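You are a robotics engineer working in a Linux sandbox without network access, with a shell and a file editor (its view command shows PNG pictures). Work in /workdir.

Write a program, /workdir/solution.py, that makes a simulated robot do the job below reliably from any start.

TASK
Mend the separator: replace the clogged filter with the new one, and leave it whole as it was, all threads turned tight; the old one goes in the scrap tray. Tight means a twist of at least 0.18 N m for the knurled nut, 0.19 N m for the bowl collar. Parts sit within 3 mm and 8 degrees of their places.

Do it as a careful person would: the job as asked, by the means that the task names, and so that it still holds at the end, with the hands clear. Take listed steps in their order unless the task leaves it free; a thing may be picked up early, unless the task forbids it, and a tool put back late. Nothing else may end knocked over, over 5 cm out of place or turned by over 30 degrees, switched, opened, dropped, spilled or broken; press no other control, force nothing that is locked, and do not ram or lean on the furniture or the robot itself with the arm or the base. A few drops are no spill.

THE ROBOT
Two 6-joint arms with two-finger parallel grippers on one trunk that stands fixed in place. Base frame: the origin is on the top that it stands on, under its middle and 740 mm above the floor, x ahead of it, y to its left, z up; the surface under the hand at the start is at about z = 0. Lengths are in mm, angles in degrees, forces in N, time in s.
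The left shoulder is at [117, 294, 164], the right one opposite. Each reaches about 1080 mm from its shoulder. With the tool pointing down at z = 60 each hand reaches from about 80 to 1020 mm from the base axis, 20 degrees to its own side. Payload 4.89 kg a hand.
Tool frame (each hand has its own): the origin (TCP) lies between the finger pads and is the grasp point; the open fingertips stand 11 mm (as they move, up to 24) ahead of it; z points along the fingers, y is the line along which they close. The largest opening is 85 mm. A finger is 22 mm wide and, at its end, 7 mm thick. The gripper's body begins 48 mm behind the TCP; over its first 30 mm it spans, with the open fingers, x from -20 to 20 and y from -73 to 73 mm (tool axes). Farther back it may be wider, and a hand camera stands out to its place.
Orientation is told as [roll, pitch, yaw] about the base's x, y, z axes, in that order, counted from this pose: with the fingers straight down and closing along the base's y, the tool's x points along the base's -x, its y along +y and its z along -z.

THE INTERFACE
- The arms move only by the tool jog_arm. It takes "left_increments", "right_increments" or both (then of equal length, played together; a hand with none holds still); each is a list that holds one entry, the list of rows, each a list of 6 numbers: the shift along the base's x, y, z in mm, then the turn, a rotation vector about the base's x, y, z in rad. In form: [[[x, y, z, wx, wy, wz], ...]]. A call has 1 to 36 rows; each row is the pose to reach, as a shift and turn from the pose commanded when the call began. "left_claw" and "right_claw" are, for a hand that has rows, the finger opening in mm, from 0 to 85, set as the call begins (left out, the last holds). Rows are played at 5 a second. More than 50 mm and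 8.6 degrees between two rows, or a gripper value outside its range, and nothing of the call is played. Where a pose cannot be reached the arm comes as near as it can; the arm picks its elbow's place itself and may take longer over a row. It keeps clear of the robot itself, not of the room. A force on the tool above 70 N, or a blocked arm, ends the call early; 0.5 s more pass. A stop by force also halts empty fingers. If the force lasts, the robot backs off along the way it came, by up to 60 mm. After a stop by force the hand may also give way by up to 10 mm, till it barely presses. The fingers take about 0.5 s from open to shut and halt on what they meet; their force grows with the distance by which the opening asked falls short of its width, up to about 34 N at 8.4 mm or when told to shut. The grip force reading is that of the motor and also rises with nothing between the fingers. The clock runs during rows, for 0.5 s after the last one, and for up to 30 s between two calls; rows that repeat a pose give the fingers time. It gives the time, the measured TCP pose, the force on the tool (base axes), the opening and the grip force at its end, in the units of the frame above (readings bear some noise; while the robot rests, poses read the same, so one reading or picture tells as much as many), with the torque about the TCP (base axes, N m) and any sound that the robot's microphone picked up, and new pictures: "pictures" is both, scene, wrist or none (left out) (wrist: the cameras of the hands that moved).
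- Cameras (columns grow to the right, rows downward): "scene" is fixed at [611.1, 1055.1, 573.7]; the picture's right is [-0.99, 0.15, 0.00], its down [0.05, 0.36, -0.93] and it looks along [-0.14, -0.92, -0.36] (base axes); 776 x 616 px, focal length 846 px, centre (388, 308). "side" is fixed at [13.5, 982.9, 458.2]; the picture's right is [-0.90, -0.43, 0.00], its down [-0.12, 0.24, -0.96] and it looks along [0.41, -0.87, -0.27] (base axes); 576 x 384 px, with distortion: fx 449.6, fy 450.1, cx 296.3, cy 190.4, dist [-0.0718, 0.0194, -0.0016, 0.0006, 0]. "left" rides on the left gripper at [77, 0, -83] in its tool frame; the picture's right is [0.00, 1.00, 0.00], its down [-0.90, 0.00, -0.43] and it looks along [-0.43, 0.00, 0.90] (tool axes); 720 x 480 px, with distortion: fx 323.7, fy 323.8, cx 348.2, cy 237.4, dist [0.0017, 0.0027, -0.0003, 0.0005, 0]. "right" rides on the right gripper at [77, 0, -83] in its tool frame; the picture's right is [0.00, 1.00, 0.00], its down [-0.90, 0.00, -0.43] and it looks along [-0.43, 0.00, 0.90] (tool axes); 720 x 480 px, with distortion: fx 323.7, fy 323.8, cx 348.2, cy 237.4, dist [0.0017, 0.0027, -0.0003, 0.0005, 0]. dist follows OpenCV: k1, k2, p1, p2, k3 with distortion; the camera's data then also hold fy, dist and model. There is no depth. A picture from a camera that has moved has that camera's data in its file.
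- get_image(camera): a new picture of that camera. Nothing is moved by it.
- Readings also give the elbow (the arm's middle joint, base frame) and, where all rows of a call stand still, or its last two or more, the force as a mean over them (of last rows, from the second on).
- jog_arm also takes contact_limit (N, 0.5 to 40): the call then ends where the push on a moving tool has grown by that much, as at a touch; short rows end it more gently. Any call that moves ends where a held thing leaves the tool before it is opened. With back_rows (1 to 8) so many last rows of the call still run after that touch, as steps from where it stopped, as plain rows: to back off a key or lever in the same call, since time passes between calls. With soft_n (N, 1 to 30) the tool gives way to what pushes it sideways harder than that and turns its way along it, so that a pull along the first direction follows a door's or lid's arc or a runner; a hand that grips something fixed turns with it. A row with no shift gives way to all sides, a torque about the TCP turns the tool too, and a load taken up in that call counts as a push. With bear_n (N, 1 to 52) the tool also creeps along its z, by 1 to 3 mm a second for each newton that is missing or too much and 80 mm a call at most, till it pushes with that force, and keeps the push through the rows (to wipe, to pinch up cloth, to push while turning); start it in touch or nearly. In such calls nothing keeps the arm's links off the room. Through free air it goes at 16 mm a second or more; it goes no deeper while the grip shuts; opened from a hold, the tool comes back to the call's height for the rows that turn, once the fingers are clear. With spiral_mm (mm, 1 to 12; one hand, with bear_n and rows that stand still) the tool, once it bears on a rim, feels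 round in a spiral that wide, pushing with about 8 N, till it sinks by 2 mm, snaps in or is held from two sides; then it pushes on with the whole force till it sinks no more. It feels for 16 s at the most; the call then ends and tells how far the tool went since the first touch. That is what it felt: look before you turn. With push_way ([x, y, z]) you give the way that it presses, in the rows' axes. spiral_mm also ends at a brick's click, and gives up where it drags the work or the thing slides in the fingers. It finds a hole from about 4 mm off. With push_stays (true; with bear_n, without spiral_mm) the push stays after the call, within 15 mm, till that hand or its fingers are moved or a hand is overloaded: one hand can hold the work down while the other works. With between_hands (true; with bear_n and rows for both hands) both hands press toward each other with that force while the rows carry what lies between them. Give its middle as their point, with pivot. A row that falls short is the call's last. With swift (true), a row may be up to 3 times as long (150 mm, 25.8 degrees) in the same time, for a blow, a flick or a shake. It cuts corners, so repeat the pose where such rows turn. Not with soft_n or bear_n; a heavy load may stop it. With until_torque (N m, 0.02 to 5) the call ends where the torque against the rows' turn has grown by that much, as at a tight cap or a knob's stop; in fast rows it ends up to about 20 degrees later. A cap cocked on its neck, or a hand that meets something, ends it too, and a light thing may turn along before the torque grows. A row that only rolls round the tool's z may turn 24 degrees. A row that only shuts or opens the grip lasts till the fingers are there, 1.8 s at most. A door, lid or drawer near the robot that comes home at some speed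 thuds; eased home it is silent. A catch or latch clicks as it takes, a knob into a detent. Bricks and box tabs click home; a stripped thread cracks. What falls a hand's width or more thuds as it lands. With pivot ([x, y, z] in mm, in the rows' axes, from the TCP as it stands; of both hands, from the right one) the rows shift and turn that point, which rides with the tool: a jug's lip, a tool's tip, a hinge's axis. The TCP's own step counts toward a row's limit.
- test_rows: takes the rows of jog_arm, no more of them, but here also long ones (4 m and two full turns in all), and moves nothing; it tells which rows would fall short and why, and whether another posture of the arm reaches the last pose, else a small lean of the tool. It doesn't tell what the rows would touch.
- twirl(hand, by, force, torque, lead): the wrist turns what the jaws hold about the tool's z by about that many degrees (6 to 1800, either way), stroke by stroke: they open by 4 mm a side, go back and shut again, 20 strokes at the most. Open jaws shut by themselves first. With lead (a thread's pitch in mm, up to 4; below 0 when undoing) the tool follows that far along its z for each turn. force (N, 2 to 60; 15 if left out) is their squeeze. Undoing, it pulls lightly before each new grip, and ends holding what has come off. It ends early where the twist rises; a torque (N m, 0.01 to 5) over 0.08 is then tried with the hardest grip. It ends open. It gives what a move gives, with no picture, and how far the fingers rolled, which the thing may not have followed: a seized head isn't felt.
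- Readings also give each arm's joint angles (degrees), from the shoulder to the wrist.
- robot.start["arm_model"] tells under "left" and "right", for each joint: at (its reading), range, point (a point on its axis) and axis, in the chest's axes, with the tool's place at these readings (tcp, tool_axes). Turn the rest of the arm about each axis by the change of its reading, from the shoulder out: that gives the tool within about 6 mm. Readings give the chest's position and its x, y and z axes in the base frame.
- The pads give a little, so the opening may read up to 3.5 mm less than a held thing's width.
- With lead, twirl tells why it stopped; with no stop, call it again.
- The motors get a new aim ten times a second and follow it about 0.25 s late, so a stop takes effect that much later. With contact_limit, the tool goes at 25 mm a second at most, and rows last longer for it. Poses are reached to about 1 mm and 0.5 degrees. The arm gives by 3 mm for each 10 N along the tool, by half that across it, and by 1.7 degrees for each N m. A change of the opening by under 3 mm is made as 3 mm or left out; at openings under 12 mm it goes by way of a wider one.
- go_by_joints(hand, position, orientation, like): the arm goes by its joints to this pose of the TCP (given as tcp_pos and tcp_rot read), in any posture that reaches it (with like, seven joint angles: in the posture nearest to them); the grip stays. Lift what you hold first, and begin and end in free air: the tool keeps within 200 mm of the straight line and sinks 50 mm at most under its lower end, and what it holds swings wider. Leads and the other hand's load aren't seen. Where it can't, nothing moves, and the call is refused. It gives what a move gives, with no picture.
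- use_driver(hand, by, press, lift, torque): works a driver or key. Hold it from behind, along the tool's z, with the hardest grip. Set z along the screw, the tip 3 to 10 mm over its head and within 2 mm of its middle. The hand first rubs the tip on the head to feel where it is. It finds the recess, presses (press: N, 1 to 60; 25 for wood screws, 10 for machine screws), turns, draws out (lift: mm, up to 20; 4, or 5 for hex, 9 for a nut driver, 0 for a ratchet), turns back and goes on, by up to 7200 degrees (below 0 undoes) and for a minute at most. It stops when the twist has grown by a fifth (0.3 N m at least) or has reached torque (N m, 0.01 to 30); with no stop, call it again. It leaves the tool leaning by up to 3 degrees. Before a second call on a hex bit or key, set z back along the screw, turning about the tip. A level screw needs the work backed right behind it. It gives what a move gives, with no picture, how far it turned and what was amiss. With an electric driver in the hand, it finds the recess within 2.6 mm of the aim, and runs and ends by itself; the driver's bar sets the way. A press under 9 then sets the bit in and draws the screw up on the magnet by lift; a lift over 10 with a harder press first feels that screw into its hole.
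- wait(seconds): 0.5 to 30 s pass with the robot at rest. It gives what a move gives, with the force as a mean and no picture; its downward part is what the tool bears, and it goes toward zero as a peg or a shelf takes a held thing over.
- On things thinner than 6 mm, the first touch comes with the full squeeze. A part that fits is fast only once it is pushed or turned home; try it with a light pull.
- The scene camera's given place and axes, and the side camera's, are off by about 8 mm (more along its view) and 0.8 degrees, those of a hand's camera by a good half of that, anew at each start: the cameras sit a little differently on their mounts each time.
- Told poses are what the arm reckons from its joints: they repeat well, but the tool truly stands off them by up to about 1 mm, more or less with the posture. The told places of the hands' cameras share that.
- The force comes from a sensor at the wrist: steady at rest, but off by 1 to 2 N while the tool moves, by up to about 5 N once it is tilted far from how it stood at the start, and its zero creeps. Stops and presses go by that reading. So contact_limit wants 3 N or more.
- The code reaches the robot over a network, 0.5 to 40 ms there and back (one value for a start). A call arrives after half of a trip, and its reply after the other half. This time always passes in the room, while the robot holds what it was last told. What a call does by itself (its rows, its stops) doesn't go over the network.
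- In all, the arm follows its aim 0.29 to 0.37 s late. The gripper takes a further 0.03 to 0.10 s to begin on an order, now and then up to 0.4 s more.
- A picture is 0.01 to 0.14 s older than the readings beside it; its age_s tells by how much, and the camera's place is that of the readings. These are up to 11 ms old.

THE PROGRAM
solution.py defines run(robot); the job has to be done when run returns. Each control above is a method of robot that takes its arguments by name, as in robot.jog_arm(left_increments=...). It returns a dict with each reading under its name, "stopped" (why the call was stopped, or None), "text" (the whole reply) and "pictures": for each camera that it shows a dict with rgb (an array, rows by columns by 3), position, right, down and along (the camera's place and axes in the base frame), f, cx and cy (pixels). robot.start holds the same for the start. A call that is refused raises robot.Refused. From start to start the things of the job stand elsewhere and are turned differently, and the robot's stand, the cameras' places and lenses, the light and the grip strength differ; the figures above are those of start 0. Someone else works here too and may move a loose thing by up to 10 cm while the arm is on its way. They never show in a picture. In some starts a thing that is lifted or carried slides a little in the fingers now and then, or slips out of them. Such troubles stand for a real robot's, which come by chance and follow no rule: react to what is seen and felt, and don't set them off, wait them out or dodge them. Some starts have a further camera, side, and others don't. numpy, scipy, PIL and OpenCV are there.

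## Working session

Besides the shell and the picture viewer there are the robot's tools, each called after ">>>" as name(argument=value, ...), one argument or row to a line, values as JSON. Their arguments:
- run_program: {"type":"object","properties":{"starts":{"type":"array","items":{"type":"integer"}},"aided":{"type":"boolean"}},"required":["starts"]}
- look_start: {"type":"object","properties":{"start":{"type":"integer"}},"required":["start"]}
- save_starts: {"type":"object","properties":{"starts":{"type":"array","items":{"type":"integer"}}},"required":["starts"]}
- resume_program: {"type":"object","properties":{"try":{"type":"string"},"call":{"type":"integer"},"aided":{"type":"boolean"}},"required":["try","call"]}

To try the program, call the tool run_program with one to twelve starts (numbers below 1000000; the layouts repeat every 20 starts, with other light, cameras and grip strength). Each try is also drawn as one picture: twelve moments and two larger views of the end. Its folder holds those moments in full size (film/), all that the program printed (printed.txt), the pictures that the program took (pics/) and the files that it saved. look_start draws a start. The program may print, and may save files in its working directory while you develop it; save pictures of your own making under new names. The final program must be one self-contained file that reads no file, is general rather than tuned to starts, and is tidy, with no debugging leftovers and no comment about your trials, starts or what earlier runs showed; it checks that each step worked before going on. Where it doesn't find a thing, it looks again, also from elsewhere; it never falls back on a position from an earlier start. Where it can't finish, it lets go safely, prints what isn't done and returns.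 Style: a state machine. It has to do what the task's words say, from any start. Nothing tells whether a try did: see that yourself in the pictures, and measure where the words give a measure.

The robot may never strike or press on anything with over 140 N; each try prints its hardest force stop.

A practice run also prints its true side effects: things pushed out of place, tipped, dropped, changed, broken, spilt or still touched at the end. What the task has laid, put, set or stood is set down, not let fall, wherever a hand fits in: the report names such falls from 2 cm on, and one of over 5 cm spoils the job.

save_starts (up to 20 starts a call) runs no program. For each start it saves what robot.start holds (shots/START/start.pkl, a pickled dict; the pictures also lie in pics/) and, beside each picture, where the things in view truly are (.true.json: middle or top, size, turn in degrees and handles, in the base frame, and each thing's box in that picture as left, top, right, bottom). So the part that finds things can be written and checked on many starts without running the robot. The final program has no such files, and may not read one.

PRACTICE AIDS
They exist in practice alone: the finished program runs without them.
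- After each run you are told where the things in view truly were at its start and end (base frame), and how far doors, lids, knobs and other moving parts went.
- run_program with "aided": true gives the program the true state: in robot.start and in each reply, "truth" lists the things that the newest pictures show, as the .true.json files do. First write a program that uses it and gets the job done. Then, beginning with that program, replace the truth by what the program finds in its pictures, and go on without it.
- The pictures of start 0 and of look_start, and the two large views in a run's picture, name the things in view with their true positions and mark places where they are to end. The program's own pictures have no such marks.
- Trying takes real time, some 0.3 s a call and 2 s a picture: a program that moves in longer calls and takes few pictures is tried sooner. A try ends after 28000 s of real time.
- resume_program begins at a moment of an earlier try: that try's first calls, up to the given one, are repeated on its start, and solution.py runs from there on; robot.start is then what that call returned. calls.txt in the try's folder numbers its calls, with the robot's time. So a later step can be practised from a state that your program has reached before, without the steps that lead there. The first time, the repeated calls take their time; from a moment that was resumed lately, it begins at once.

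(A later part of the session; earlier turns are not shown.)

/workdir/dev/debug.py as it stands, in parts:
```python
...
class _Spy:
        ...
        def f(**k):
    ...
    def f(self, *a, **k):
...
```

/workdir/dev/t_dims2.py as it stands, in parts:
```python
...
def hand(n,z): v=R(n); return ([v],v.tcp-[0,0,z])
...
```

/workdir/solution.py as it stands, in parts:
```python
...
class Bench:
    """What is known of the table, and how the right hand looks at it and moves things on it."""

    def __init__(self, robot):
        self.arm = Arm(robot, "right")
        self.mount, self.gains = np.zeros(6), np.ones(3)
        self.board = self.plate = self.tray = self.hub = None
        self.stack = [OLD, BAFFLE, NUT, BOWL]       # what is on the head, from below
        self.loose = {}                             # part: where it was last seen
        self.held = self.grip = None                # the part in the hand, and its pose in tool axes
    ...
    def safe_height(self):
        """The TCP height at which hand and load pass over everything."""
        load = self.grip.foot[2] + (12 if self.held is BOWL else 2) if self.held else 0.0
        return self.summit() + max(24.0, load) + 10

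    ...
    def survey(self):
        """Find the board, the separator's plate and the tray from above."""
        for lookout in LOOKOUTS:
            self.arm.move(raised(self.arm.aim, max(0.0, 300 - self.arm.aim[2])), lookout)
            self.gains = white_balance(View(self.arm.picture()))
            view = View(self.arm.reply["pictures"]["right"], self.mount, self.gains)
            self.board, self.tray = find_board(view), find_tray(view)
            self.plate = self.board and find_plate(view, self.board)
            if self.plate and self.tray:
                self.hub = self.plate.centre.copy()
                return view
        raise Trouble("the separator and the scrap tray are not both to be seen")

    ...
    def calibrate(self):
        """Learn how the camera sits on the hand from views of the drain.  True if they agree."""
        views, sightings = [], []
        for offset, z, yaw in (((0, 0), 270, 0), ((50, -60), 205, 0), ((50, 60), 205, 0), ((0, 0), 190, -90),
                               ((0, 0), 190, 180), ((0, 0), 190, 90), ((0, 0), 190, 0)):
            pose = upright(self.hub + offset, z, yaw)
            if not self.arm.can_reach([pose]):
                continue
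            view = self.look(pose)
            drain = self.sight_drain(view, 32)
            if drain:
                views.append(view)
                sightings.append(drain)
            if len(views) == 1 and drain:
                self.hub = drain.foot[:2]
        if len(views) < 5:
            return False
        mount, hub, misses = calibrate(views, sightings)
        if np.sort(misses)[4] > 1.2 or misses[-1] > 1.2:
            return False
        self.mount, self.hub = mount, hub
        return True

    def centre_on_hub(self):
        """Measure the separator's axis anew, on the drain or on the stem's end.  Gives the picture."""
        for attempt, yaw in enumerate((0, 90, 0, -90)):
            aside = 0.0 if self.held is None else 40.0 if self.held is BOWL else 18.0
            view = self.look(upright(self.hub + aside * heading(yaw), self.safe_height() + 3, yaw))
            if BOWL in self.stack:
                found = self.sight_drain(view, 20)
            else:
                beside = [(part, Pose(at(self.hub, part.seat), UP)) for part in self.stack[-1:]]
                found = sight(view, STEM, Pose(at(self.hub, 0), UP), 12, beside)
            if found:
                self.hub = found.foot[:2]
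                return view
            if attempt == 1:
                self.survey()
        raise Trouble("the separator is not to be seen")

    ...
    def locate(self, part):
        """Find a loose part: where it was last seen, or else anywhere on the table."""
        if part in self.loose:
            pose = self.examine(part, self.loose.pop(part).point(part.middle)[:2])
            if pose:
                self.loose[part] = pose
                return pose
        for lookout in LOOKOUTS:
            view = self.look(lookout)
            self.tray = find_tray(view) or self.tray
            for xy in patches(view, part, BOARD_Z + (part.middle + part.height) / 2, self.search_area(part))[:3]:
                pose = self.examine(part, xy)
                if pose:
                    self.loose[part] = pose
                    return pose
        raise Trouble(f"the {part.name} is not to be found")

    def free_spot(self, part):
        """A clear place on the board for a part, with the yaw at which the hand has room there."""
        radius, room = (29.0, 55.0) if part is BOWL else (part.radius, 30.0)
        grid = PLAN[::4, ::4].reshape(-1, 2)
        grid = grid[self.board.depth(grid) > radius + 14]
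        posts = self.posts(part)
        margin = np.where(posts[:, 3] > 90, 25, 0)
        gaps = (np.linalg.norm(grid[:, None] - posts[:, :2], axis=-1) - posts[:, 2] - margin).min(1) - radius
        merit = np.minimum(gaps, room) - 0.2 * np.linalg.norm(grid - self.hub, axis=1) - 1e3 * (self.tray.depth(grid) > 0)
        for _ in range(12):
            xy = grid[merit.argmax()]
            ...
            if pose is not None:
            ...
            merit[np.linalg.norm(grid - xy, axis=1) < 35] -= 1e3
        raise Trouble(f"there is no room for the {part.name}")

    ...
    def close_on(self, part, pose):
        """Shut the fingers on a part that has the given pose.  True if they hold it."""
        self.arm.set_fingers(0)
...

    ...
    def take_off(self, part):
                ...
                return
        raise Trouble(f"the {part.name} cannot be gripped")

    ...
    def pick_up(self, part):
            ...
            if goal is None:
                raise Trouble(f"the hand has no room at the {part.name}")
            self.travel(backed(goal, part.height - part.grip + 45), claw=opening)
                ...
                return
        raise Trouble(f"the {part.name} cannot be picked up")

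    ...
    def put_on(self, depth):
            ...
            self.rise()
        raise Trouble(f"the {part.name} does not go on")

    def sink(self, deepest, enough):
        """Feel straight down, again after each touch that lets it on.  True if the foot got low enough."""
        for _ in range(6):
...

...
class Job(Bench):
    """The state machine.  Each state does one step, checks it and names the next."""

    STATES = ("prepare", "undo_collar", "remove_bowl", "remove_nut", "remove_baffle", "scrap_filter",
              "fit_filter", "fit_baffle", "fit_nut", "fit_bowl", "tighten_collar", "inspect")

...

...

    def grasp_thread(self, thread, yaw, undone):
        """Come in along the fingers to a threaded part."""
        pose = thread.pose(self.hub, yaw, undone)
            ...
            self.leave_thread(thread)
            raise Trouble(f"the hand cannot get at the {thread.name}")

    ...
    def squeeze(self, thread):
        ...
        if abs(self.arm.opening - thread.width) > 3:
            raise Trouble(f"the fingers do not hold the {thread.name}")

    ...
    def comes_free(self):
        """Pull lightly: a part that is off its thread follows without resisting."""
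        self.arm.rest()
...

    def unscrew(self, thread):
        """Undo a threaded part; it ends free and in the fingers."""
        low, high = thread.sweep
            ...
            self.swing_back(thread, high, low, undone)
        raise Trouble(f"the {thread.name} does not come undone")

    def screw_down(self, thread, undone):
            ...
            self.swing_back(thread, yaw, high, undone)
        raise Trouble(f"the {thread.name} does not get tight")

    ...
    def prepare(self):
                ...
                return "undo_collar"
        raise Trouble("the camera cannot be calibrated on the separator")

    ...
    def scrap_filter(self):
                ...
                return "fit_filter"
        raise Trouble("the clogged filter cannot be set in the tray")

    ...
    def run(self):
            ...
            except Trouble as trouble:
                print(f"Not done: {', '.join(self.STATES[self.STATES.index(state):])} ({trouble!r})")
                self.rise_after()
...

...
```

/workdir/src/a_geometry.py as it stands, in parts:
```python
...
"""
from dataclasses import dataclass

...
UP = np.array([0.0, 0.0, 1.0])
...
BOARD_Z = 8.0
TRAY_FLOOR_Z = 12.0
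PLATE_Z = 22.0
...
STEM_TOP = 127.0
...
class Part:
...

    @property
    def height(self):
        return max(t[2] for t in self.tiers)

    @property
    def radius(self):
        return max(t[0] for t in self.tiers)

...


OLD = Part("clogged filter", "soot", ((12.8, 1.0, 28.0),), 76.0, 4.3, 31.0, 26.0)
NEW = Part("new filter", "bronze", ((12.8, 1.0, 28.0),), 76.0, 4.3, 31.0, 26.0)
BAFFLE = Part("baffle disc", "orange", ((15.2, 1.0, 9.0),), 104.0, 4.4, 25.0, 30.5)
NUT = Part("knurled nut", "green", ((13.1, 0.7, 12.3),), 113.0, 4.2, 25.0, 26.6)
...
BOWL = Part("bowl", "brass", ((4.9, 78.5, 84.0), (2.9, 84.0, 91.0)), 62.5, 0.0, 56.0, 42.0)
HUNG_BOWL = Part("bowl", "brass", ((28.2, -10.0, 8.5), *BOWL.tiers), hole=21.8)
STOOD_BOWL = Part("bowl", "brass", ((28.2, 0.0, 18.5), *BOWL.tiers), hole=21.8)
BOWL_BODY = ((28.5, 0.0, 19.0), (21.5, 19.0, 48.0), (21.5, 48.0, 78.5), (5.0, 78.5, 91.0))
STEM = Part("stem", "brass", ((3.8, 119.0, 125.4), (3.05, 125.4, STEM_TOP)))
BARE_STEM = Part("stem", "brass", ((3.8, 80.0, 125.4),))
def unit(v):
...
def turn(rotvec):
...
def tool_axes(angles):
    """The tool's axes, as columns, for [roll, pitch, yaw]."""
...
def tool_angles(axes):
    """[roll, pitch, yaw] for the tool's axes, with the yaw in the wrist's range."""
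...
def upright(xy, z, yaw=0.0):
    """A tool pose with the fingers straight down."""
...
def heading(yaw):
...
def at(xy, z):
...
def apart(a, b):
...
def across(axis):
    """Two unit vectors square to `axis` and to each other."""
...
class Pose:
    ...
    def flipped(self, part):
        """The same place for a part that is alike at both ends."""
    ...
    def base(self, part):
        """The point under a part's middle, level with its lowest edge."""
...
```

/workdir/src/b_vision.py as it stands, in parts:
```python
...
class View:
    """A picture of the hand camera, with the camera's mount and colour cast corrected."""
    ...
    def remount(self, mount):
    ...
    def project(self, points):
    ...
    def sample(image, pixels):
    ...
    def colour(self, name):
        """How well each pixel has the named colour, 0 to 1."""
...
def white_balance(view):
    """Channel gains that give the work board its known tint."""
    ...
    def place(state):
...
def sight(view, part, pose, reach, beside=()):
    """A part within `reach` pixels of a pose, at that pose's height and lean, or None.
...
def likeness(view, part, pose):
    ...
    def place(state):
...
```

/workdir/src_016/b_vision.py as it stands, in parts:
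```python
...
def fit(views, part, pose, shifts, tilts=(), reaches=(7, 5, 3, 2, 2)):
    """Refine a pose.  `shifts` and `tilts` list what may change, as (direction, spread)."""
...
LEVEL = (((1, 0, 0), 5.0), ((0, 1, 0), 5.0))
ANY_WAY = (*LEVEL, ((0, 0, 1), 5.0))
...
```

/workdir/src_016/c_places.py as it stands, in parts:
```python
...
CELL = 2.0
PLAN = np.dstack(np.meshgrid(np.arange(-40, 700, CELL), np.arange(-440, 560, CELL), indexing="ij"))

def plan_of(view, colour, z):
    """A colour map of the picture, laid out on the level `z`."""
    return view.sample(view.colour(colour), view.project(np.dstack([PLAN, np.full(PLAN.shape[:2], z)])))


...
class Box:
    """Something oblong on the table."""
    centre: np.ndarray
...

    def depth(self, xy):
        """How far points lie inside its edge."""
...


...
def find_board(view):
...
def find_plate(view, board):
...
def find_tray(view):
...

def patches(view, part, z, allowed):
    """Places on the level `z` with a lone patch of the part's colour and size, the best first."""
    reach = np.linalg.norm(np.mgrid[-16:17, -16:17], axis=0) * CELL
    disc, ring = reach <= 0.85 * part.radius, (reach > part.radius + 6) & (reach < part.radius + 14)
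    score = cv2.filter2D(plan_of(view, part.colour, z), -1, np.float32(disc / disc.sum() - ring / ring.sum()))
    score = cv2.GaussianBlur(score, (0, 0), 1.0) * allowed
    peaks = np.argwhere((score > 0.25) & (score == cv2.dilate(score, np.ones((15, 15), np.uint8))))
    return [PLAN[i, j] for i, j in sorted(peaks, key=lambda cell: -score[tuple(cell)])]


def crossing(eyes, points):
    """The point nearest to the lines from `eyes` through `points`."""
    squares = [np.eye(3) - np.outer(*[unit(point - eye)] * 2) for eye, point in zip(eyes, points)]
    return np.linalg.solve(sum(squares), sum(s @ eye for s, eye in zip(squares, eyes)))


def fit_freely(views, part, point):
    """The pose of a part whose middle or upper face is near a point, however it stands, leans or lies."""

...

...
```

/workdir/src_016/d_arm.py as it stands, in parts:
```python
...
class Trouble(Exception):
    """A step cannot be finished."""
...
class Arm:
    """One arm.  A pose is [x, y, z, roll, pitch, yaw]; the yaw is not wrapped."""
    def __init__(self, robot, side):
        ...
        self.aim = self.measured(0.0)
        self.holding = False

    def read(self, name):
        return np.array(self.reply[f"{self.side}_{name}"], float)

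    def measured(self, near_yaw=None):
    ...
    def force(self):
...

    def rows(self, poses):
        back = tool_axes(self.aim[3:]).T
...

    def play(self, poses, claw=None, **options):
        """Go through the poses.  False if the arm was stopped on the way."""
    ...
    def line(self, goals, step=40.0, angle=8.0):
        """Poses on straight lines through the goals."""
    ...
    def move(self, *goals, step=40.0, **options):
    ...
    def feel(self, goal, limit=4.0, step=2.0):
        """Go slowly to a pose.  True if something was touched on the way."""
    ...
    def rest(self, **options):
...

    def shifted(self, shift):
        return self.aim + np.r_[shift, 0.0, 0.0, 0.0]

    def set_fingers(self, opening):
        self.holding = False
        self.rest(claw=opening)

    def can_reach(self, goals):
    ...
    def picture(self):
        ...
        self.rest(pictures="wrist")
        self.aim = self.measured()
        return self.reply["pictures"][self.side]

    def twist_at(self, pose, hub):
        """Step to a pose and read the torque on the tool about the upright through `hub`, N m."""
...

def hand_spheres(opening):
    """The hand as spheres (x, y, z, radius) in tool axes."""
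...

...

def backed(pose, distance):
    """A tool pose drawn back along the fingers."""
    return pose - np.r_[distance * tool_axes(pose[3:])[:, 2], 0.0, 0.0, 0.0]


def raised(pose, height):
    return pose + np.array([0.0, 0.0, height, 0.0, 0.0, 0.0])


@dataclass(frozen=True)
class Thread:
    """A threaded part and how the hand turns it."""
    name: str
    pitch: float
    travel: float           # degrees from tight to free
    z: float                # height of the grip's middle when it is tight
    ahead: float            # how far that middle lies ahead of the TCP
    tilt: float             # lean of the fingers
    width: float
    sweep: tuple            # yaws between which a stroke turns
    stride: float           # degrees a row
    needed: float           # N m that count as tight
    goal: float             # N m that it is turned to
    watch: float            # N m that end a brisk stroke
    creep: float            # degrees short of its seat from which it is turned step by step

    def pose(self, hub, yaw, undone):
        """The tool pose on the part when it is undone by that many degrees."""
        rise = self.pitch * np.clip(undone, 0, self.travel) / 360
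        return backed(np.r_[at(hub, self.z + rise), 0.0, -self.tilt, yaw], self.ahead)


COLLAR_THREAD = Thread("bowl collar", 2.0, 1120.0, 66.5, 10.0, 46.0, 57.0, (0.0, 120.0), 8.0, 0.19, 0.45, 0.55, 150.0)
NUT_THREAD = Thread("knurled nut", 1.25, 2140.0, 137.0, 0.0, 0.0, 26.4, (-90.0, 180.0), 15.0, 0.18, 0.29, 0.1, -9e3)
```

```bash
cd /workdir && python3 - <<'E'
p='src/c_places.py'; s=open(p).read()
s=s.replace('''def plan_of(view, colour, z):
    """A colour map of the picture, laid out on the level `z`."""
    return view.sample(view.colour(colour), view.project(np.dstack([PLAN, np.full(PLAN.shape[:2], z)])))
''','''def plan_pixels(view, z):
    return view.project(np.dstack([PLAN, np.full(PLAN.shape[:2], z)]))


def plan_of(view, colour, z):
    """A colour map of the picture, laid out on the level `z`."""
    return view.sample(view.colour(colour), plan_pixels(view, z))
''')
s=s.replace('''    """Something oblong on the table."""''','''    """Something oblong on the table, seen from above."""''')
a=s.index('def patches('); b=s.index('def crossing(')
s=s[:a]+'''def patches(view, part, z, allowed):
    """Points on the level `z` with a lone patch of the part's colour and size, the best first."""
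    reach = np.linalg.norm(np.mgrid[-16:17, -16:17], axis=0) * CELL
    disc, ring = reach <= 0.85 * part.radius, (reach > part.radius + 6) & (reach < part.radius + 14)
    score = cv2.filter2D(plan_of(view, part.colour, z), -1, np.float32(disc / disc.sum() - ring / ring.sum()))
    clear_of_fingers = plan_pixels(view, z)[..., 1] < view.matrix[1, 2] + 50
    score = cv2.GaussianBlur(score, (0, 0), 1.0) * (allowed & clear_of_fingers)
    peaks = np.argwhere((score > 0.2) & (score == cv2.dilate(score, np.ones((15, 15), np.uint8))))
    return [at(PLAN[i, j], z) for i, j in sorted(peaks, key=lambda cell: -score[tuple(cell)])]


def is_bare(view, board, xy, radius):
    """Whether a picture shows nothing but the board within `radius` of a place."""
    blue = cv2.blur(plan_of(view, "blue", BOARD_Z), (7, 7))
    return blue[(np.linalg.norm(PLAN - xy, axis=-1) < radius) & (board.depth(PLAN) > 10)].min() > 0.3


'''+s[b:]
a=s.index('def fit_freely(')
s=s[:a]+'''def leaning(lean, way):
    """An axis that leans by so many degrees toward a heading."""
    return at(np.sin(np.radians(lean)) * heading(way), np.cos(np.radians(lean)))


def merit(views, part, pose):
    return pose.support + 0.5 * np.mean([likeness(view, part, pose) for view in views])


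def fit_loosely(views, part, pose):
    return fit(views, part, pose, ANY_WAY, [(way, 12.0) for way in across(pose.axis)])


def fit_ring(views, part, point):
    """The pose of a ring whose middle or upper face is near a point, however it stands, leans or lies."""
    axes = [UP] + [leaning(lean, way) for lean, ways in ((25, range(0, 360, 60)), (55, range(0, 360, 60)),
                                                         (90, range(0, 180, 30))) for way in ways]
    tries = [fit_loosely(views, part, Pose(point - sunk * UP - part.middle * axis, axis))
             for axis in axes for sunk in (0.0, part.height - part.middle)]
    best = fit_loosely(views, part, max(tries, key=lambda pose: merit(views, part, pose)))
    return best if best.axis[2] >= 0 else best.flipped(part)


def fit_bowl(views, point):
    """The pose of the bowl whose drain is near a point."""
    axes = [UP] + [leaning(lean, way) for lean in (12, 25, 45, 70, 97) for way in range(0, 360, 15)]
    tries = [fit_loosely(views, STOOD_BOWL, Pose(point - BOWL.middle * axis, axis)) for axis in axes]
    return fit_loosely(views, STOOD_BOWL, max(tries, key=lambda pose: pose.support))


def fit_on_stem(views, part, hub):
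    """The pose of a part that is on the stem, at any height, or None."""
    heights = np.arange(part.seat - 1, STEM_TOP + 2, 2.5)
    seeds = sorted((Pose(at(hub, z), UP) for z in heights), key=lambda pose: -merit(views, part, pose))
    shifts = (((1, 0, 0), 1.0), ((0, 1, 0), 1.0), ((0, 0, 1), 3.0))
    tries = [fit(views, part, pose, shifts, reaches=(4, 3, 2, 2)) for pose in seeds[:5]]
    best = max(tries, key=lambda pose: merit(views, part, pose))
    alike = min(likeness(view, part, best) for view in views)
    return best if best.support > 0.5 and alike > 0.3 and apart(best.foot, hub) < 4 else None
'''
open(p,'w').write(s)

p='src/d_arm.py'; s=open(p).read()
s=s.replace('''        self.holding = False

    def read''','''        self.holding = False
        self.tare = self.force[2]

    def read''')
s=s.replace('''    def rows(self, poses):''','''    @property
    def load(self):
        """How much harder the tool is pulled down than when it was last free, N."""
        return self.tare - self.force[2]

    def rows(self, poses):''')
s=s.replace('''    def shifted(self, shift):
        return self.aim + np.r_[shift, 0.0, 0.0, 0.0]

    def set_fingers(self, opening):
        self.holding = False
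        self.rest(claw=opening)
''','''    def open_fingers(self, opening):
        self.holding = False
        self.rest(claw=min(opening, 85.0))
        self.tare = self.force[2]

    def shut_fingers(self, width):
        """True if the fingers have shut on something of that width."""
        self.rest(claw=0.0)
        return abs(self.opening - width) < 3
''')
s=s.replace('''        self.aim = self.measured()
        return self.reply["pictures"]''','''        self.aim, self.tare = self.measured(), self.force[2]
        return self.reply["pictures"]''')
a=s.index('def hand_spheres(')
s=s[:a]+'''def backed(pose, distance):
    """A tool pose drawn back along the fingers."""
    return pose - np.r_[distance * tool_axes(pose[3:])[:, 2], 0.0, 0.0, 0.0]


def raised(pose, height):
    return pose + np.array([0.0, 0.0, height, 0.0, 0.0, 0.0])


# ------------------------------------------------------------------- grips and room

SLACK = 15.0            # the open fingers stand this much wider than a part
PAD = 14.0              # the middle of the pads' hold lies this far ahead of the TCP
LEANS = (-42.0, 52.0)   # pitches at which camera and wrist stay off the table


def fingertips(opening):
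    """The corners of the fingertips in tool axes."""
    ahead = 24 - 13 * (opening / 85) ** 2
    return np.array([(x, y * (opening / 2 + 7), ahead) for x in (-11, 11) for y in (-1, 1)])


def hand_spheres(opening):
    """The hand as spheres (x, y, z, radius) in tool axes; the first 24 are the pads."""
    half, ahead = opening / 2, fingertips(opening)[0, 2]
    sides = [(x, half + 3.5, ahead - back, 3.5) for x in (-7.5, 0, 7.5) for back in (3.5, 10, 17, 25)]
    sides += [(0, half + 12, -14, 12), (0, half + 15, -38, 15), (0, 28 + 0.6 * half, -62, 20)]
    body = [(0, 0, -68, 20), (0, 0, -102, 40), (0, 0, -145, 46), (0, 0, -190, 50), (0, 0, -242, 60),
            (77, 0, -83, 26), (52, 0, -112, 20), (-44, 0, -112, 27)]
    return np.array([(x, sign * y, z, r) for x, y, z, r in sides for sign in (1, -1)] + body, float)


def slab(xy, yaw, size, top):
    return (xy[0], xy[1], yaw, size[0] / 2, size[1] / 2, 0.0, top)


def post(xy, radius, top):
    return (xy[0], xy[1], 0.0, 0.0, 0.0, radius, top)


def posts_of(part, pose):
    """Posts that stand for a part, however it lies."""
    lean = np.sin(np.radians(pose.tilt))
    ends = [(pose.point(height), radius) for radius, *heights in (BOWL_BODY if part is BOWL else part.tiers)
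            for height in heights]
    return [post(point, radius, point[2] + radius * lean) for point, radius in ends]


def distances(points, solids):
    """From each point to each upright solid (x, y, yaw, half length, half width, rounding, top)."""
    dx, dy = points[:, :1] - solids[:, 0], points[:, 1:2] - solids[:, 1]
    cos, sin = heading(solids[:, 2])
    beside = np.hypot(np.maximum(np.abs(dx * cos + dy * sin) - solids[:, 3], 0),
                      np.maximum(np.abs(dy * cos - dx * sin) - solids[:, 4], 0)) - solids[:, 5]
    return np.hypot(np.maximum(beside, 0), np.maximum(points[:, 2:] - solids[:, 6], 0))


def clearance(pose, opening, solids):
    """The least gap between the hand and the solids, leaving out a floor just under the pads."""
    axes, spheres = tool_axes(pose[3:]), hand_spheres(opening)
    gaps = distances(pose[:3] + spheres[:, :3] @ axes.T, solids) - spheres[:, 3:]
    gaps[:24, solids[:, 6] < pose[2] + (fingertips(opening) @ axes[2]).min() - 0.5] = np.inf
    return float(gaps.min())


@dataclass
class Grasp:
    tool: np.ndarray
    width: float
    cost: float             # worth so many mm of room


def grasps(part, pose):
    """Ways to grip a loose part: along its axis, aslant, across it, or by its end faces."""
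    floor, lying = pose.base(part)[2], pose.tilt > 50
    level = unit(np.cross(UP, pose.axis)) if pose.tilt > 1 else np.array([0.0, 1.0, 0.0])
    ways = []
    for end in [pose, pose.flipped(part)] if lying and part is not BOWL else [pose]:
        for spin in np.radians(np.arange(0, 360, 15)):
            closing = turn(spin * end.axis) @ level
            for lean in (0, 15, -15, 30, -30, -40, 50, 90):
                hold = end.point(part.height / 2 if lean == 90 else part.grip - PAD)
                ways.append((hold, closing, turn(np.radians(lean) * closing) @ -end.axis, part.width, abs(lean) / 4))
        if lying and part is not BOWL:
            for swing in np.radians((0, 20, -20)):
                along = turn(swing * end.axis) @ np.cross(end.axis, unit(np.cross(end.axis, UP)))
                ways.append((end.point(part.height / 2), end.axis, along, part.height, 30 + abs(swing)))
    for hold, closing, along, width, cost in ways:
        axes = np.array([np.cross(closing, along), closing, along]).T
        roll, pitch, yaw = tool_angles(axes)
        if abs(roll) < 35 and LEANS[0] < pitch < LEANS[1]:
            tcp = hold - PAD * along
            tcp[2] = max(tcp[2], floor + 1.5 - (fingertips(width) @ axes[2]).min())
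            yield Grasp(np.r_[tcp, roll, pitch, yaw], width, cost + abs(roll) / 8 + abs(yaw) / 200)


def lean_of(grip):
    """The pitch at which the tool holds a part upright; `grip` is the part's pose in tool axes."""
    return float(np.degrees(np.arctan2(grip.axis[0], -grip.axis[2]))) if abs(grip.axis[1]) < 0.5 else 90.0


def in_base(grip, tool):
    axes = tool_axes(tool[3:])
    return Pose(tool[:3] + axes @ grip.foot, axes @ grip.axis, grip.support)


def in_tool(pose, tool):
    axes = tool_axes(tool[3:])
    return Pose(axes.T @ (pose.foot - tool[:3]), axes.T @ pose.axis, pose.support)


def resting(part, grip, point, yaw):
    """The tool pose that rests a held part on a point: standing if the grip allows it, else lying."""
    lean = lean_of(grip)
    tool = np.array([0.0, 0.0, 0.0, 0.0, lean if abs(lean) < 65 else lean - np.copysign(90, lean), yaw])
    return tool + np.r_[point - in_base(grip, tool).base(part), 0.0, 0.0, 0.0]


@dataclass(frozen=True)
class Thread:
    """A threaded part and how the hand turns it."""
    name: str
    pitch: float
    travel: float           # degrees from tight to free
    z: float                # height of the grip's middle when it is tight
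    ahead: float            # how far that middle lies ahead of the TCP
    tilt: float             # lean of the fingers
    width: float
    sweep: tuple            # yaws between which a stroke turns
    stride: float           # degrees a row
    needed: float           # N m that count as tight
    goal: float             # N m that it is turned to
    watch: float            # N m that end a brisk stroke
    hard_seat: bool         # whether it has to be eased on to its seat

    @property
    def rise(self):
        return self.pitch * self.travel / 360

    def pose(self, hub, yaw, undone):
        """The tool pose on the part when it is undone by that many degrees."""
        z = self.z + self.rise * np.clip(undone / self.travel, 0, 1)
        return backed(np.r_[at(hub, z), 0.0, -self.tilt, yaw], self.ahead)


COLLAR_THREAD = Thread(name="bowl collar", pitch=2.0, travel=1120.0, z=66.5, ahead=10.0, tilt=46.0, width=57.0,
                       sweep=(0.0, 120.0), stride=8.0, needed=0.19, goal=0.45, watch=0.55, hard_seat=True)
NUT_THREAD = Thread(name="knurled nut", pitch=1.25, travel=2140.0, z=137.0, ahead=0.0, tilt=0.0, width=26.4,
                    sweep=(-90.0, 180.0), stride=15.0, needed=0.18, goal=0.31, watch=0.1, hard_seat=False)
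'''
open(p,'w').write(s)
E
cat > src/e_bench.py <<'E'


# ----------------------------------------------------------------------------- bench

LOOKOUTS = [upright(xy, 400.0, yaw) for xy, yaw in
            (((280, 40), 0), ((380, 60), 0), ((300, -100), 0), ((340, 40), 90), ((340, 40), -90))]
STUCK = 3.5             # N: a lifted part that pulls harder is taking the separator along


def put_height(part):
    """Where a part's foot comes to rest when it is slipped over the stem."""
    return part.seat + (NUT_THREAD.rise if part is NUT else 0.0)


class Bench:
    """What is known of the table, and how the right hand looks at it and moves things on it."""

    def __init__(self, robot):
        self.arm = Arm(robot, "right")
        self.mount, self.gains = np.zeros(6), np.ones(3)
        self.board = self.plate = self.tray = None
        self.stack = {part: part.seat for part in (OLD, BAFFLE, NUT, BOWL)}     # on the stem: height of the foot
        self.loose = {}                             # elsewhere: pose when last seen
        self.held = self.grip = None                # the part in the hand, and its pose in tool axes
        self.lost = None                            # a part that has slipped and is not yet found

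    @property
    def hub(self):
        """The separator's axis."""
        return self.plate.centre

    # Getting about.

    def solids(self, but=None):
        """All that the hand has to keep off."""
        hub, tray, board = self.hub, self.tray, self.board
        found = [post(hub, 2000, 0.0), slab(tray.centre, tray.yaw, tray.size, TRAY_FLOOR_Z),
                 *(slab(box.centre, box.yaw, box.size, box.top) for box in (board, self.plate)),
                 slab(hub, self.plate.yaw, (57, 57), 51), slab(hub, self.plate.yaw, (13, 110), 40),
                 post(hub, 25.5, 68), post(hub, 17, 76), post(hub, 4, STEM_TOP)]
        for quarter in range(4):
            yaw, (length, width) = tray.yaw + 90 * quarter, np.roll(tray.size, quarter)
            found.append(slab(tray.centre + (length / 2 - 2.5) * heading(yaw), yaw, (5, width), tray.top))
        for z in range(10, 290, 15):                # the leaflet that leans behind the board
            centre = board.centre + (board.size[0] / 2 + 32 + (z - 15) / 2.9) * heading(board.yaw)
            found.append(slab(centre, board.yaw, (40, 520), z))
        stacked = {part: Pose(at(hub, z), UP) for part, z in self.stack.items()}
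        for part, pose in {**stacked, **self.loose}.items():
            found += posts_of(part, pose) if part is not but else []
        return np.array(found, float)

    def safe_height(self):
        """The TCP height at which hand and load pass over everything."""
        tops = [STEM_TOP + (self.lost.height if self.lost else 0.0)]
        tops += [z + part.height for part, z in self.stack.items()]
        tops += [pose.point(part.height)[2] for part, pose in self.loose.items()]
        hang = 24.0
        if self.held:
            aslant = self.held.width / 2 if abs(lean_of(self.grip)) > 8 else 0.0
            hang = max(hang, np.linalg.norm(self.grip.foot) + (12 if self.held is BOWL else 2) + aslant)
        return max(tops) + hang + 10

    def route(self, goal):
        """Up, over and down to a tool pose."""
        here, height = self.arm.aim, self.safe_height()
        if apart(here, goal) < 6 and np.abs(here[3:] - goal[3:]).max() < 6:
            return [goal]
        return [raised(pose, height - pose[2]) for pose in (here, goal) if pose[2] < height] + [goal]

    def travel(self, goal, **options):
        self.arm.move(*self.route(goal), **options)

    def rise(self):
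        self.arm.move(raised(self.arm.aim, max(0.0, self.safe_height() - self.arm.aim[2])), step=20.0)

    def choose(self, options, but=None, least=0.5):
        """Of grasps, the best one that is in reach and leaves the open hand room, or None."""
        solids = self.solids(but)
        rooms = [min(8.0, *(clearance(backed(o.tool, back), o.width + SLACK, solids) for back in (0, 25, 50)))
                 for o in options]
        ranked = sorted(zip(rooms, options), key=lambda pair: pair[1].cost - pair[0])
        for option in [option for room, option in ranked if room >= least][:40]:
            route = self.route(option.tool)
            aloft = [pose for pose in self.arm.line(route, 25.0, 15.0) if pose[2] > self.safe_height() - 1]
            if all(clearance(pose, 85.0, solids) > 0 for pose in aloft[2:]) and self.arm.can_reach(route):
                return option
        return None

    def look(self, goal=None):
        if goal is not None:
            self.travel(goal)
        return View(self.arm.picture(), self.mount, self.gains)

    # Finding the separator, the tray and the parts.

    def survey(self):
        """Find the board, the separator's plate and the tray from above.  Gives the picture."""
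        for lookout in LOOKOUTS:
            self.arm.move(raised(self.arm.aim, max(0.0, 300 - self.arm.aim[2])), lookout)
            picture = self.arm.picture()
            self.gains = white_balance(View(picture))
            view = View(picture, self.mount, self.gains)
            board, tray = find_board(view), find_tray(view)
            plate = board and find_plate(view, board)
            if plate and tray:
                self.board, self.plate, self.tray = board, plate, tray
                return view
        raise Trouble("the separator and the scrap tray are not both to be seen")

    def sight_hub(self, view, reach):
        """The pose of what marks the separator's axis at present: drain, nut or the stem's end."""
        stacked = [(part, Pose(at(self.hub, z), UP)) for part, z in self.stack.items()]
        if NUT in self.stack:
            return sight(view, *stacked[-1], reach, stacked[-2:-1])
        stem = Pose(at(self.hub, 0.0), UP)
        return sight(view, STEM, stem, reach, stacked[-1:] or [(BARE_STEM, stem)])

    def calibrate(self):
        """Learn how the camera sits on the hand from views of the drain.  True if they agree."""
        views, sightings = [], []
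        for offset, z, yaw in (((0, 0), 270, 0), ((50, -60), 205, 0), ((50, 60), 205, 0), ((0, 0), 190, -90),
                               ((0, 0), 190, 180), ((0, 0), 190, 90), ((0, 0), 190, 0)):
            pose = upright(self.hub + offset, z, yaw)
            view = self.look(pose) if self.arm.can_reach([pose]) else None
            drain = view and self.sight_hub(view, 32)
            if drain:
                views.append(view)
                sightings.append(drain)
                self.plate.centre = sightings[0].foot[:2]
        if len(views) < 5:
            return False
        mount, hub, misses = calibrate(views, sightings)
        if np.sort(misses)[4] > 1.2 or misses[-1] > 1.2:
            return False
        self.mount, self.plate.centre = mount, hub
        return True

    def centre_on_hub(self):
        """Measure the separator's axis anew.  Gives the picture."""
        aside = 0.0 if self.held is None else 40.0 if self.held is BOWL else 18.0
        for attempt, yaw in enumerate((0, 90, 0, -90, 0)):
            view = self.look(upright(self.hub + aside * heading(yaw), self.safe_height() + 3, yaw))
            found = self.sight_hub(view, 14 if attempt == 0 else 30)
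            if found:
                moved, self.plate.centre = apart(found.foot, self.hub), found.foot[:2]
                if moved < 2.5:
                    return view
            elif attempt == 1:
                self.survey()
        raise Trouble("the separator is not to be seen")

    def on_stem(self, part):
        """The pose of a part if two pictures show it on the stem, else None."""
        height = self.safe_height() + 3
        return fit_on_stem([self.look(upright(self.hub, height, yaw)) for yaw in (90, 0)], part, self.hub)

    def is_seated(self, part, height):
        """Look whether a part is on the stem at that height, and keep in mind where it is."""
        pose = self.on_stem(part)
        self.stack.pop(part, None)
        self.loose.pop(part, None)
        seated = pose is not None and abs(pose.foot[2] - height) < 3
        if seated:
            self.stack[part], self.plate.centre = height, pose.foot[:2]
        elif pose:
            self.loose[part] = pose
        self.lost = None if pose else part
        return seated

    def floor_at(self, xy):
        for box, z in ((self.tray, TRAY_FLOOR_Z), (self.plate, PLATE_Z), (self.board, BOARD_Z)):
            if box.depth(xy) > 0:
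                return z
        return 0.0

    def viewpoint(self, part, point, yaws):
        """A tool pose over a point, at one of the yaws, from which the camera has a clear view of it."""
        solids, options = self.solids(part), []
        for rank, yaw in enumerate(yaws):
            tool = upright(point, max(self.safe_height(), point[2] + 90), yaw)
            eye = tool[:3] + tool_axes(tool[3:]) @ (77, 0, -83)
            room = distances(point + np.linspace(0.15, 0.8, 12)[:, None] * (eye - point), solids).min()
            options.append(Grasp(tool, self.arm.opening - SLACK, rank / 2 - min(room, 16.0)))
        best = self.choose(options, part)
        return best and best.tool

    def examine(self, part, point):
        """The pose of a part whose middle is near a point, from two sides, or None."""
        views, points, yaws = [], [], [90.0, -90.0, 0.0, 45.0, -45.0, 135.0, 180.0]
        while len(views) < 2:
            tool = self.viewpoint(part, point, yaws)
            if tool is None:
                return None
            view = self.look(tool)
            found = patches(view, part, point[2], np.linalg.norm(PLAN - point[:2], axis=-1) < 45)
            if not found:
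                return None
            views.append(view)
            points.append(found[0])
            yaws = sorted((yaw for yaw in yaws if 60 < abs(yaw - tool[5]) < 200), key=abs)
        point = crossing([view.eye for view in views], points)
        pose = fit_bowl(views, point) if part is BOWL else fit_ring(views, part, point)
        middle = pose.point(part.middle)
        level = fit(views, STOOD_BOWL if part is BOWL else part, Pose(at(middle, self.floor_at(middle)), UP), LEVEL)
        pose = level if level.support > pose.support - 0.1 else pose
        return pose if pose.support > 0.5 and merit(views, part, pose) > 0.7 else None

    def spots(self, view, part):
        """Points where a picture of the table may show a loose part."""
        ahead = (PLAN - self.board.centre) @ heading(self.board.yaw)
        area = (ahead < self.board.size[0] / 2 + 15) & (self.board.depth(PLAN) > -200)
        return patches(view, part, BOARD_Z + part.middle, area)

    def locate(self, part):
        """Find a loose part: where it was last seen, or else anywhere on the table."""
        known = self.loose.get(part)
        pose = known and self.examine(part, known.point(part.middle))
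        for yaw in (0, 90, -90, 180):
            if pose:
                break
            self.loose.pop(part, None)
            view = self.look(upright(self.hub, 360, yaw))
            self.tray = find_tray(view) or self.tray
            pose = next(filter(None, (self.examine(part, point) for point in self.spots(view, part)[:3])), None)
        if not pose:
            raise Trouble(f"the {part.name} is not to be found")
        self.loose[part], self.lost = pose, None
        return pose

    # Taking.

    def close_on(self, part, pose, width):
        """Shut the fingers on a part that has the given pose.  True if they hold it."""
        if not self.arm.shut_fingers(width):
            self.arm.open_fingers(width + SLACK)
            return False
        seen = in_tool(pose, self.arm.measured())
        axis = unit(seen.axis * ([0, 1, 0] if abs(seen.axis[1]) > 0.7 else [1, 0, 1]))
        grip = Pose(seen.point(part.height / 2) * [1, 0, 1] - part.height / 2 * axis, axis)
        self.held, self.grip = part, grip.flipped(part) if axis[2] > 0.5 and part is not BOWL else grip
        self.arm.holding = True
        return True

    def let_go(self):
        self.arm.open_fingers(self.arm.opening + SLACK)
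        self.held = self.grip = None

    def check_grip(self, view):
        """Look whether the held part has slid in the fingers, and if so, how it sits now."""
        if abs(lean_of(self.grip)) > 20:
            return None
        tool = self.arm.measured()
        x, y, z = tool_axes(tool[3:]).T
        pose, shape = in_base(self.grip, tool), HUNG_BOWL if self.held is BOWL else self.held
        tries = [fit([view], shape, Pose(pose.foot + aside * x + out * z, pose.axis), ((x, 3.0), (y, 0.5), (z, 3.0)),
                     [(y, 6.0)]) for aside in (0, -5, 5) for out in (0, 5, 10)]
        found = max(tries, key=lambda p: merit([view], self.held, p) - 0.01 * np.linalg.norm(p.foot - pose.foot))
        shift, ray = found.point(shape.middle) - pose.point(shape.middle), unit(pose.point(shape.middle) - view.eye)
        slid = np.hypot(np.linalg.norm(np.cross(shift, ray)) / 1.3, shift @ ray / 4.0) > 1
        if found.support > 0.45 and (slid or np.linalg.norm(found.axis - pose.axis) > 0.1):
            seen = in_tool(found, tool)
            self.grip = Pose(seen.foot * [1, 0, 1], unit(seen.axis * [1, 0, 1]))
        return in_tool(found, tool)

    def close_in(self, part, pose, grasp):
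        """Feel the last way to a grasp and shut the fingers.  True if they hold the part."""
        start = self.arm.aim
        self.arm.feel(grasp.tool, 6.0, 4.0)
        if np.linalg.norm(self.arm.aim[:3] - grasp.tool[:3]) < 3 and self.close_on(part, pose, grasp.width):
            return True
        self.arm.move(start, step=15.0)
        return False

    def take_off(self, part):
        """Lift the topmost part off the separator.  False if it is still fast on it."""
        if self.held is not part:
            self.centre_on_hub()
            pose = Pose(at(self.hub, self.stack[part]), UP)
            self.travel(upright(self.hub, self.safe_height()), claw=part.width + SLACK)
            if not self.close_in(part, pose, Grasp(upright(self.hub, pose.point(part.grip)[2]), part.width, 0.0)):
                self.is_seated(part, put_height(part))
                raise Trouble(f"the {part.name} cannot be gripped")
        seat = self.arm.aim
        self.arm.play([raised(seat, height) for height in (2, 4, 6, 6, 6, 6)])
        if self.arm.load > STUCK:
            self.arm.play([raised(seat, height) for height in (4, 2, 0)])
            self.let_go()
            self.rise()
            return False
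        del self.stack[part]
        self.rise()
        return True

    def pick_up(self, part):
        """Take a loose part from wherever it is."""
        failed, last = [], None
        for _ in range(6):
            pose = self.locate(part)
            fresh = [g for g in grasps(part, pose) if all(np.abs(g.tool[3:] - f.tool[3:]).max() > 20 for f in failed)]
            grasp = self.choose(fresh, part)
            if grasp is None:
                raise Trouble(f"the hand has no room at the {part.name}")
            self.travel(backed(grasp.tool, part.height - part.grip + 45), claw=grasp.width + SLACK)
            found = sight(self.look(), part, pose, 12)
            if found is None and (last is None or apart(last.foot, pose.foot) > 3):
                last = pose
                continue
            grasp.tool[:3] += (found or pose).foot - pose.foot
            if self.close_in(part, found or pose, grasp):
                del self.loose[part]
                self.arm.move(raised(self.arm.aim, 20), step=10.0)
                return
            failed.append(grasp)
        raise Trouble(f"the {part.name} cannot be picked up")

    def fetch(self, part):
        """Get a part into the hand.  False if it is still fast on the separator."""
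        if part in self.stack:
            return self.take_off(part)
        if self.held is not part:
            self.pick_up(part)
        return True

    # Placing.

    def held_pose(self):
        return in_base(self.grip, self.arm.measured())

    def lower(self, point, yaw):
        """Rest the held part on a point and let go.  False if it met something higher up."""
        part = self.held
        self.check_grip(self.look(resting(part, self.grip, point + 26 * UP, yaw)))
        if not self.arm.feel(resting(part, self.grip, point + 6 * UP, yaw), 5.0, 4.0):
            self.arm.feel(resting(part, self.grip, point - 10 * UP, yaw), 4.0, 1.5)
        pose = self.held_pose()
        above = pose.base(part)[2] - point[2]
        if above > 11:
            return False
        self.let_go()
        self.loose[part] = Pose(pose.foot - above * UP, pose.axis)
        self.arm.move(backed(self.arm.aim, part.height - part.grip + 45), step=15.0)
        if sight(self.look(), part, self.loose[part], 14) is None:
            self.locate(part)
        return True

    def room_at(self, point, least):
        """The yaw at which the hand can best rest its load on a point, or None."""
        options = [Grasp(resting(self.held, self.grip, point, yaw), self.arm.opening, abs(yaw) / 100)
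                   for yaw in (0.0, 90.0, -90.0, 45.0, -45.0, 135.0, 180.0)]
        best = self.choose(options, self.held, least)
        return best and best.tool[5]

    def set_aside(self):
        """Set the held part down on a clear place of the board."""
        part = self.held
        radius, wanted = (29.0, 55.0) if part is BOWL else (part.radius, 32.0)
        grid = PLAN[::4, ::4].reshape(-1, 2)
        grid = np.c_[grid, np.full(len(grid), BOARD_Z)][self.board.depth(grid) > radius + 20]
        solids = self.solids(part)
        solids = solids[solids[:, 6] > BOARD_Z]
        room = (distances(grid, solids) - 25 * (solids[:, 6] > 90)).min(1) - radius
        liking = np.minimum(room, wanted) - 0.2 * np.linalg.norm(grid[:, :2] - self.hub, axis=1)
        for _ in range(12):
            point = grid[liking.argmax()]
            liking[np.linalg.norm(grid - point, axis=1) < 35] -= 1e3
            yaw = self.room_at(point, 7.0)
            if yaw is None:
                continue
            above = resting(part, self.grip, point, yaw)
            view = self.look(raised(above, self.safe_height() - above[2]) + np.r_[25 * heading(yaw), np.zeros(4)])
            if is_bare(view, self.board, point[:2], radius + 12) and self.lower(point, yaw):
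                return
        raise Trouble(f"there is no room for the {part.name}")

    def sink(self, deepest, enough):
        """Feel straight down, again after each touch that lets it on.  True if the foot got low enough."""
        for _ in range(6):
            before = self.held_pose().foot[2]
            self.arm.feel(raised(self.arm.aim, deepest - before), 5.0, 2.0)
            now = self.held_pose().foot[2]
            if now < enough or before - now < 0.7:
                break
        return now < enough

    def put_on(self):
        """Slip the held part over the stem and let go."""
        part = self.held
        hover = STEM_TOP + (13 if part is BOWL else 3)
        for offset in (0.0, 0.0, 1.3, -1.3, 2.4, -2.4):
            self.check_grip(self.centre_on_hub())
            xy = self.hub + [offset, 0]
            self.arm.move(resting(part, self.grip, at(xy, hover + 3), 0.0), step=15.0)
            self.arm.rest()
            self.arm.aim = self.arm.measured()
            self.arm.move(resting(part, self.grip, at(xy, hover), 0.0))
            if self.sink(put_height(part) - 5, put_height(part) + 2.5):
                self.let_go()
                self.stack[part] = put_height(part)
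                self.rise()
                return
            self.rise()
        raise Trouble(f"the {part.name} does not go on")
E
cat > src/f_job.py <<'E'


# ------------------------------------------------------------------------------- job

class Job(Bench):
    """The state machine.  Each state does one step, checks it and names the next."""

    STEPS = ("prepare", "undo_collar", "remove_bowl", "undo_nut", "remove_nut", "remove_baffle", "scrap_filter",
             "fit_filter", "fit_baffle", "fit_nut", "tighten_nut", "fit_bowl", "tighten_collar", "inspect")

    def __init__(self, robot):
        super().__init__(robot)
        self.idle_arm = Arm(robot, "left")
        self.undone = {COLLAR_THREAD: 0.0, NUT_THREAD: 0.0}     # degrees from tight
        self.step = self.STEPS[0]                               # where the job goes on after a mishap

    # Threads.

    def on_thread(self, thread, yaw, turned=0.0):
        return thread.pose(self.hub, yaw, self.undone[thread] + turned)

    def grasp_thread(self, thread, yaw):
        """Come in along the fingers to a threaded part."""
        self.centre_on_hub()
        pose = self.on_thread(thread, yaw)
        self.travel(backed(pose, 70 if thread.tilt else 25), claw=thread.width + SLACK)
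        if self.arm.feel(pose, 8.0, 5.0):
            raise Trouble(f"the hand cannot get at the {thread.name}")

    def leave_thread(self, thread):
        self.arm.open_fingers(thread.width + SLACK)
        self.arm.move(backed(self.arm.aim, 70 if thread.tilt else 25), step=20.0)

    def squeeze(self, thread):
        if not self.arm.shut_fingers(thread.width):
            raise Trouble(f"the fingers do not hold the {thread.name}")

    def yaws_to(self, thread, end):
        start = self.arm.aim[5]
        return np.linspace(start, end, int(np.ceil(abs(end - start) / thread.stride)) + 1)[1:]

    def stroke(self, thread, end, lead=0.0, **options):
        """Turn to a yaw, following the thread's pitch `lead` degrees ahead.  False if it was stopped."""
        start = self.arm.aim[5]
        poses = [self.on_thread(thread, yaw, yaw - start + lead) for yaw in self.yaws_to(thread, end)]
        finished = self.arm.play(poses, **options)
        self.undone[thread] += self.arm.aim[5] - start
        return finished

    def swing_back(self, thread, end):
        self.arm.open_fingers(thread.width + 12)
        self.arm.play([self.on_thread(thread, yaw) for yaw in self.yaws_to(thread, end)])

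    def comes_free(self):
        """Pull lightly: a part that is off its thread follows without resisting."""
        pose = self.arm.aim
        for height in (2.0, 5.0):
            self.arm.play([raised(pose, height - 1)] + [raised(pose, height)] * 4)
            free = self.arm.load < STUCK
            if not free:
                break
        self.arm.play([raised(pose, height / 2), pose])
        return free

    def unscrew(self, thread):
        """Undo a threaded part; it ends free and in the fingers."""
        low, high = thread.sweep
        self.grasp_thread(thread, low)
        limit = self.undone[thread] + 2 * thread.travel
        while self.undone[thread] < limit:
            self.squeeze(thread)
            self.stroke(thread, high)
            if self.undone[thread] >= thread.travel and self.comes_free():
                self.undone[thread] = thread.travel
                return
            self.swing_back(thread, low)
        raise Trouble(f"the {thread.name} does not come undone")

    def idle_twist(self, thread):
        """What the torque sensor reads along a stroke with the fingers open, as (yaws, N m)."""
        low, high = thread.sweep
        yaws = np.arange(low, high + 1, 12.0) if thread.tilt else [low]
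        readings = []
        for yaw in yaws:
            self.arm.move(self.on_thread(thread, yaw))
            readings.append(self.arm.twist_at(self.arm.aim, self.hub))
        return yaws, readings

    def screw_down(self, thread):
        """Run a threaded part down and tighten it.  Gives the twist that it has taken, N m."""
        low, high = thread.sweep
        self.grasp_thread(thread, low)
        idle = self.idle_twist(thread)
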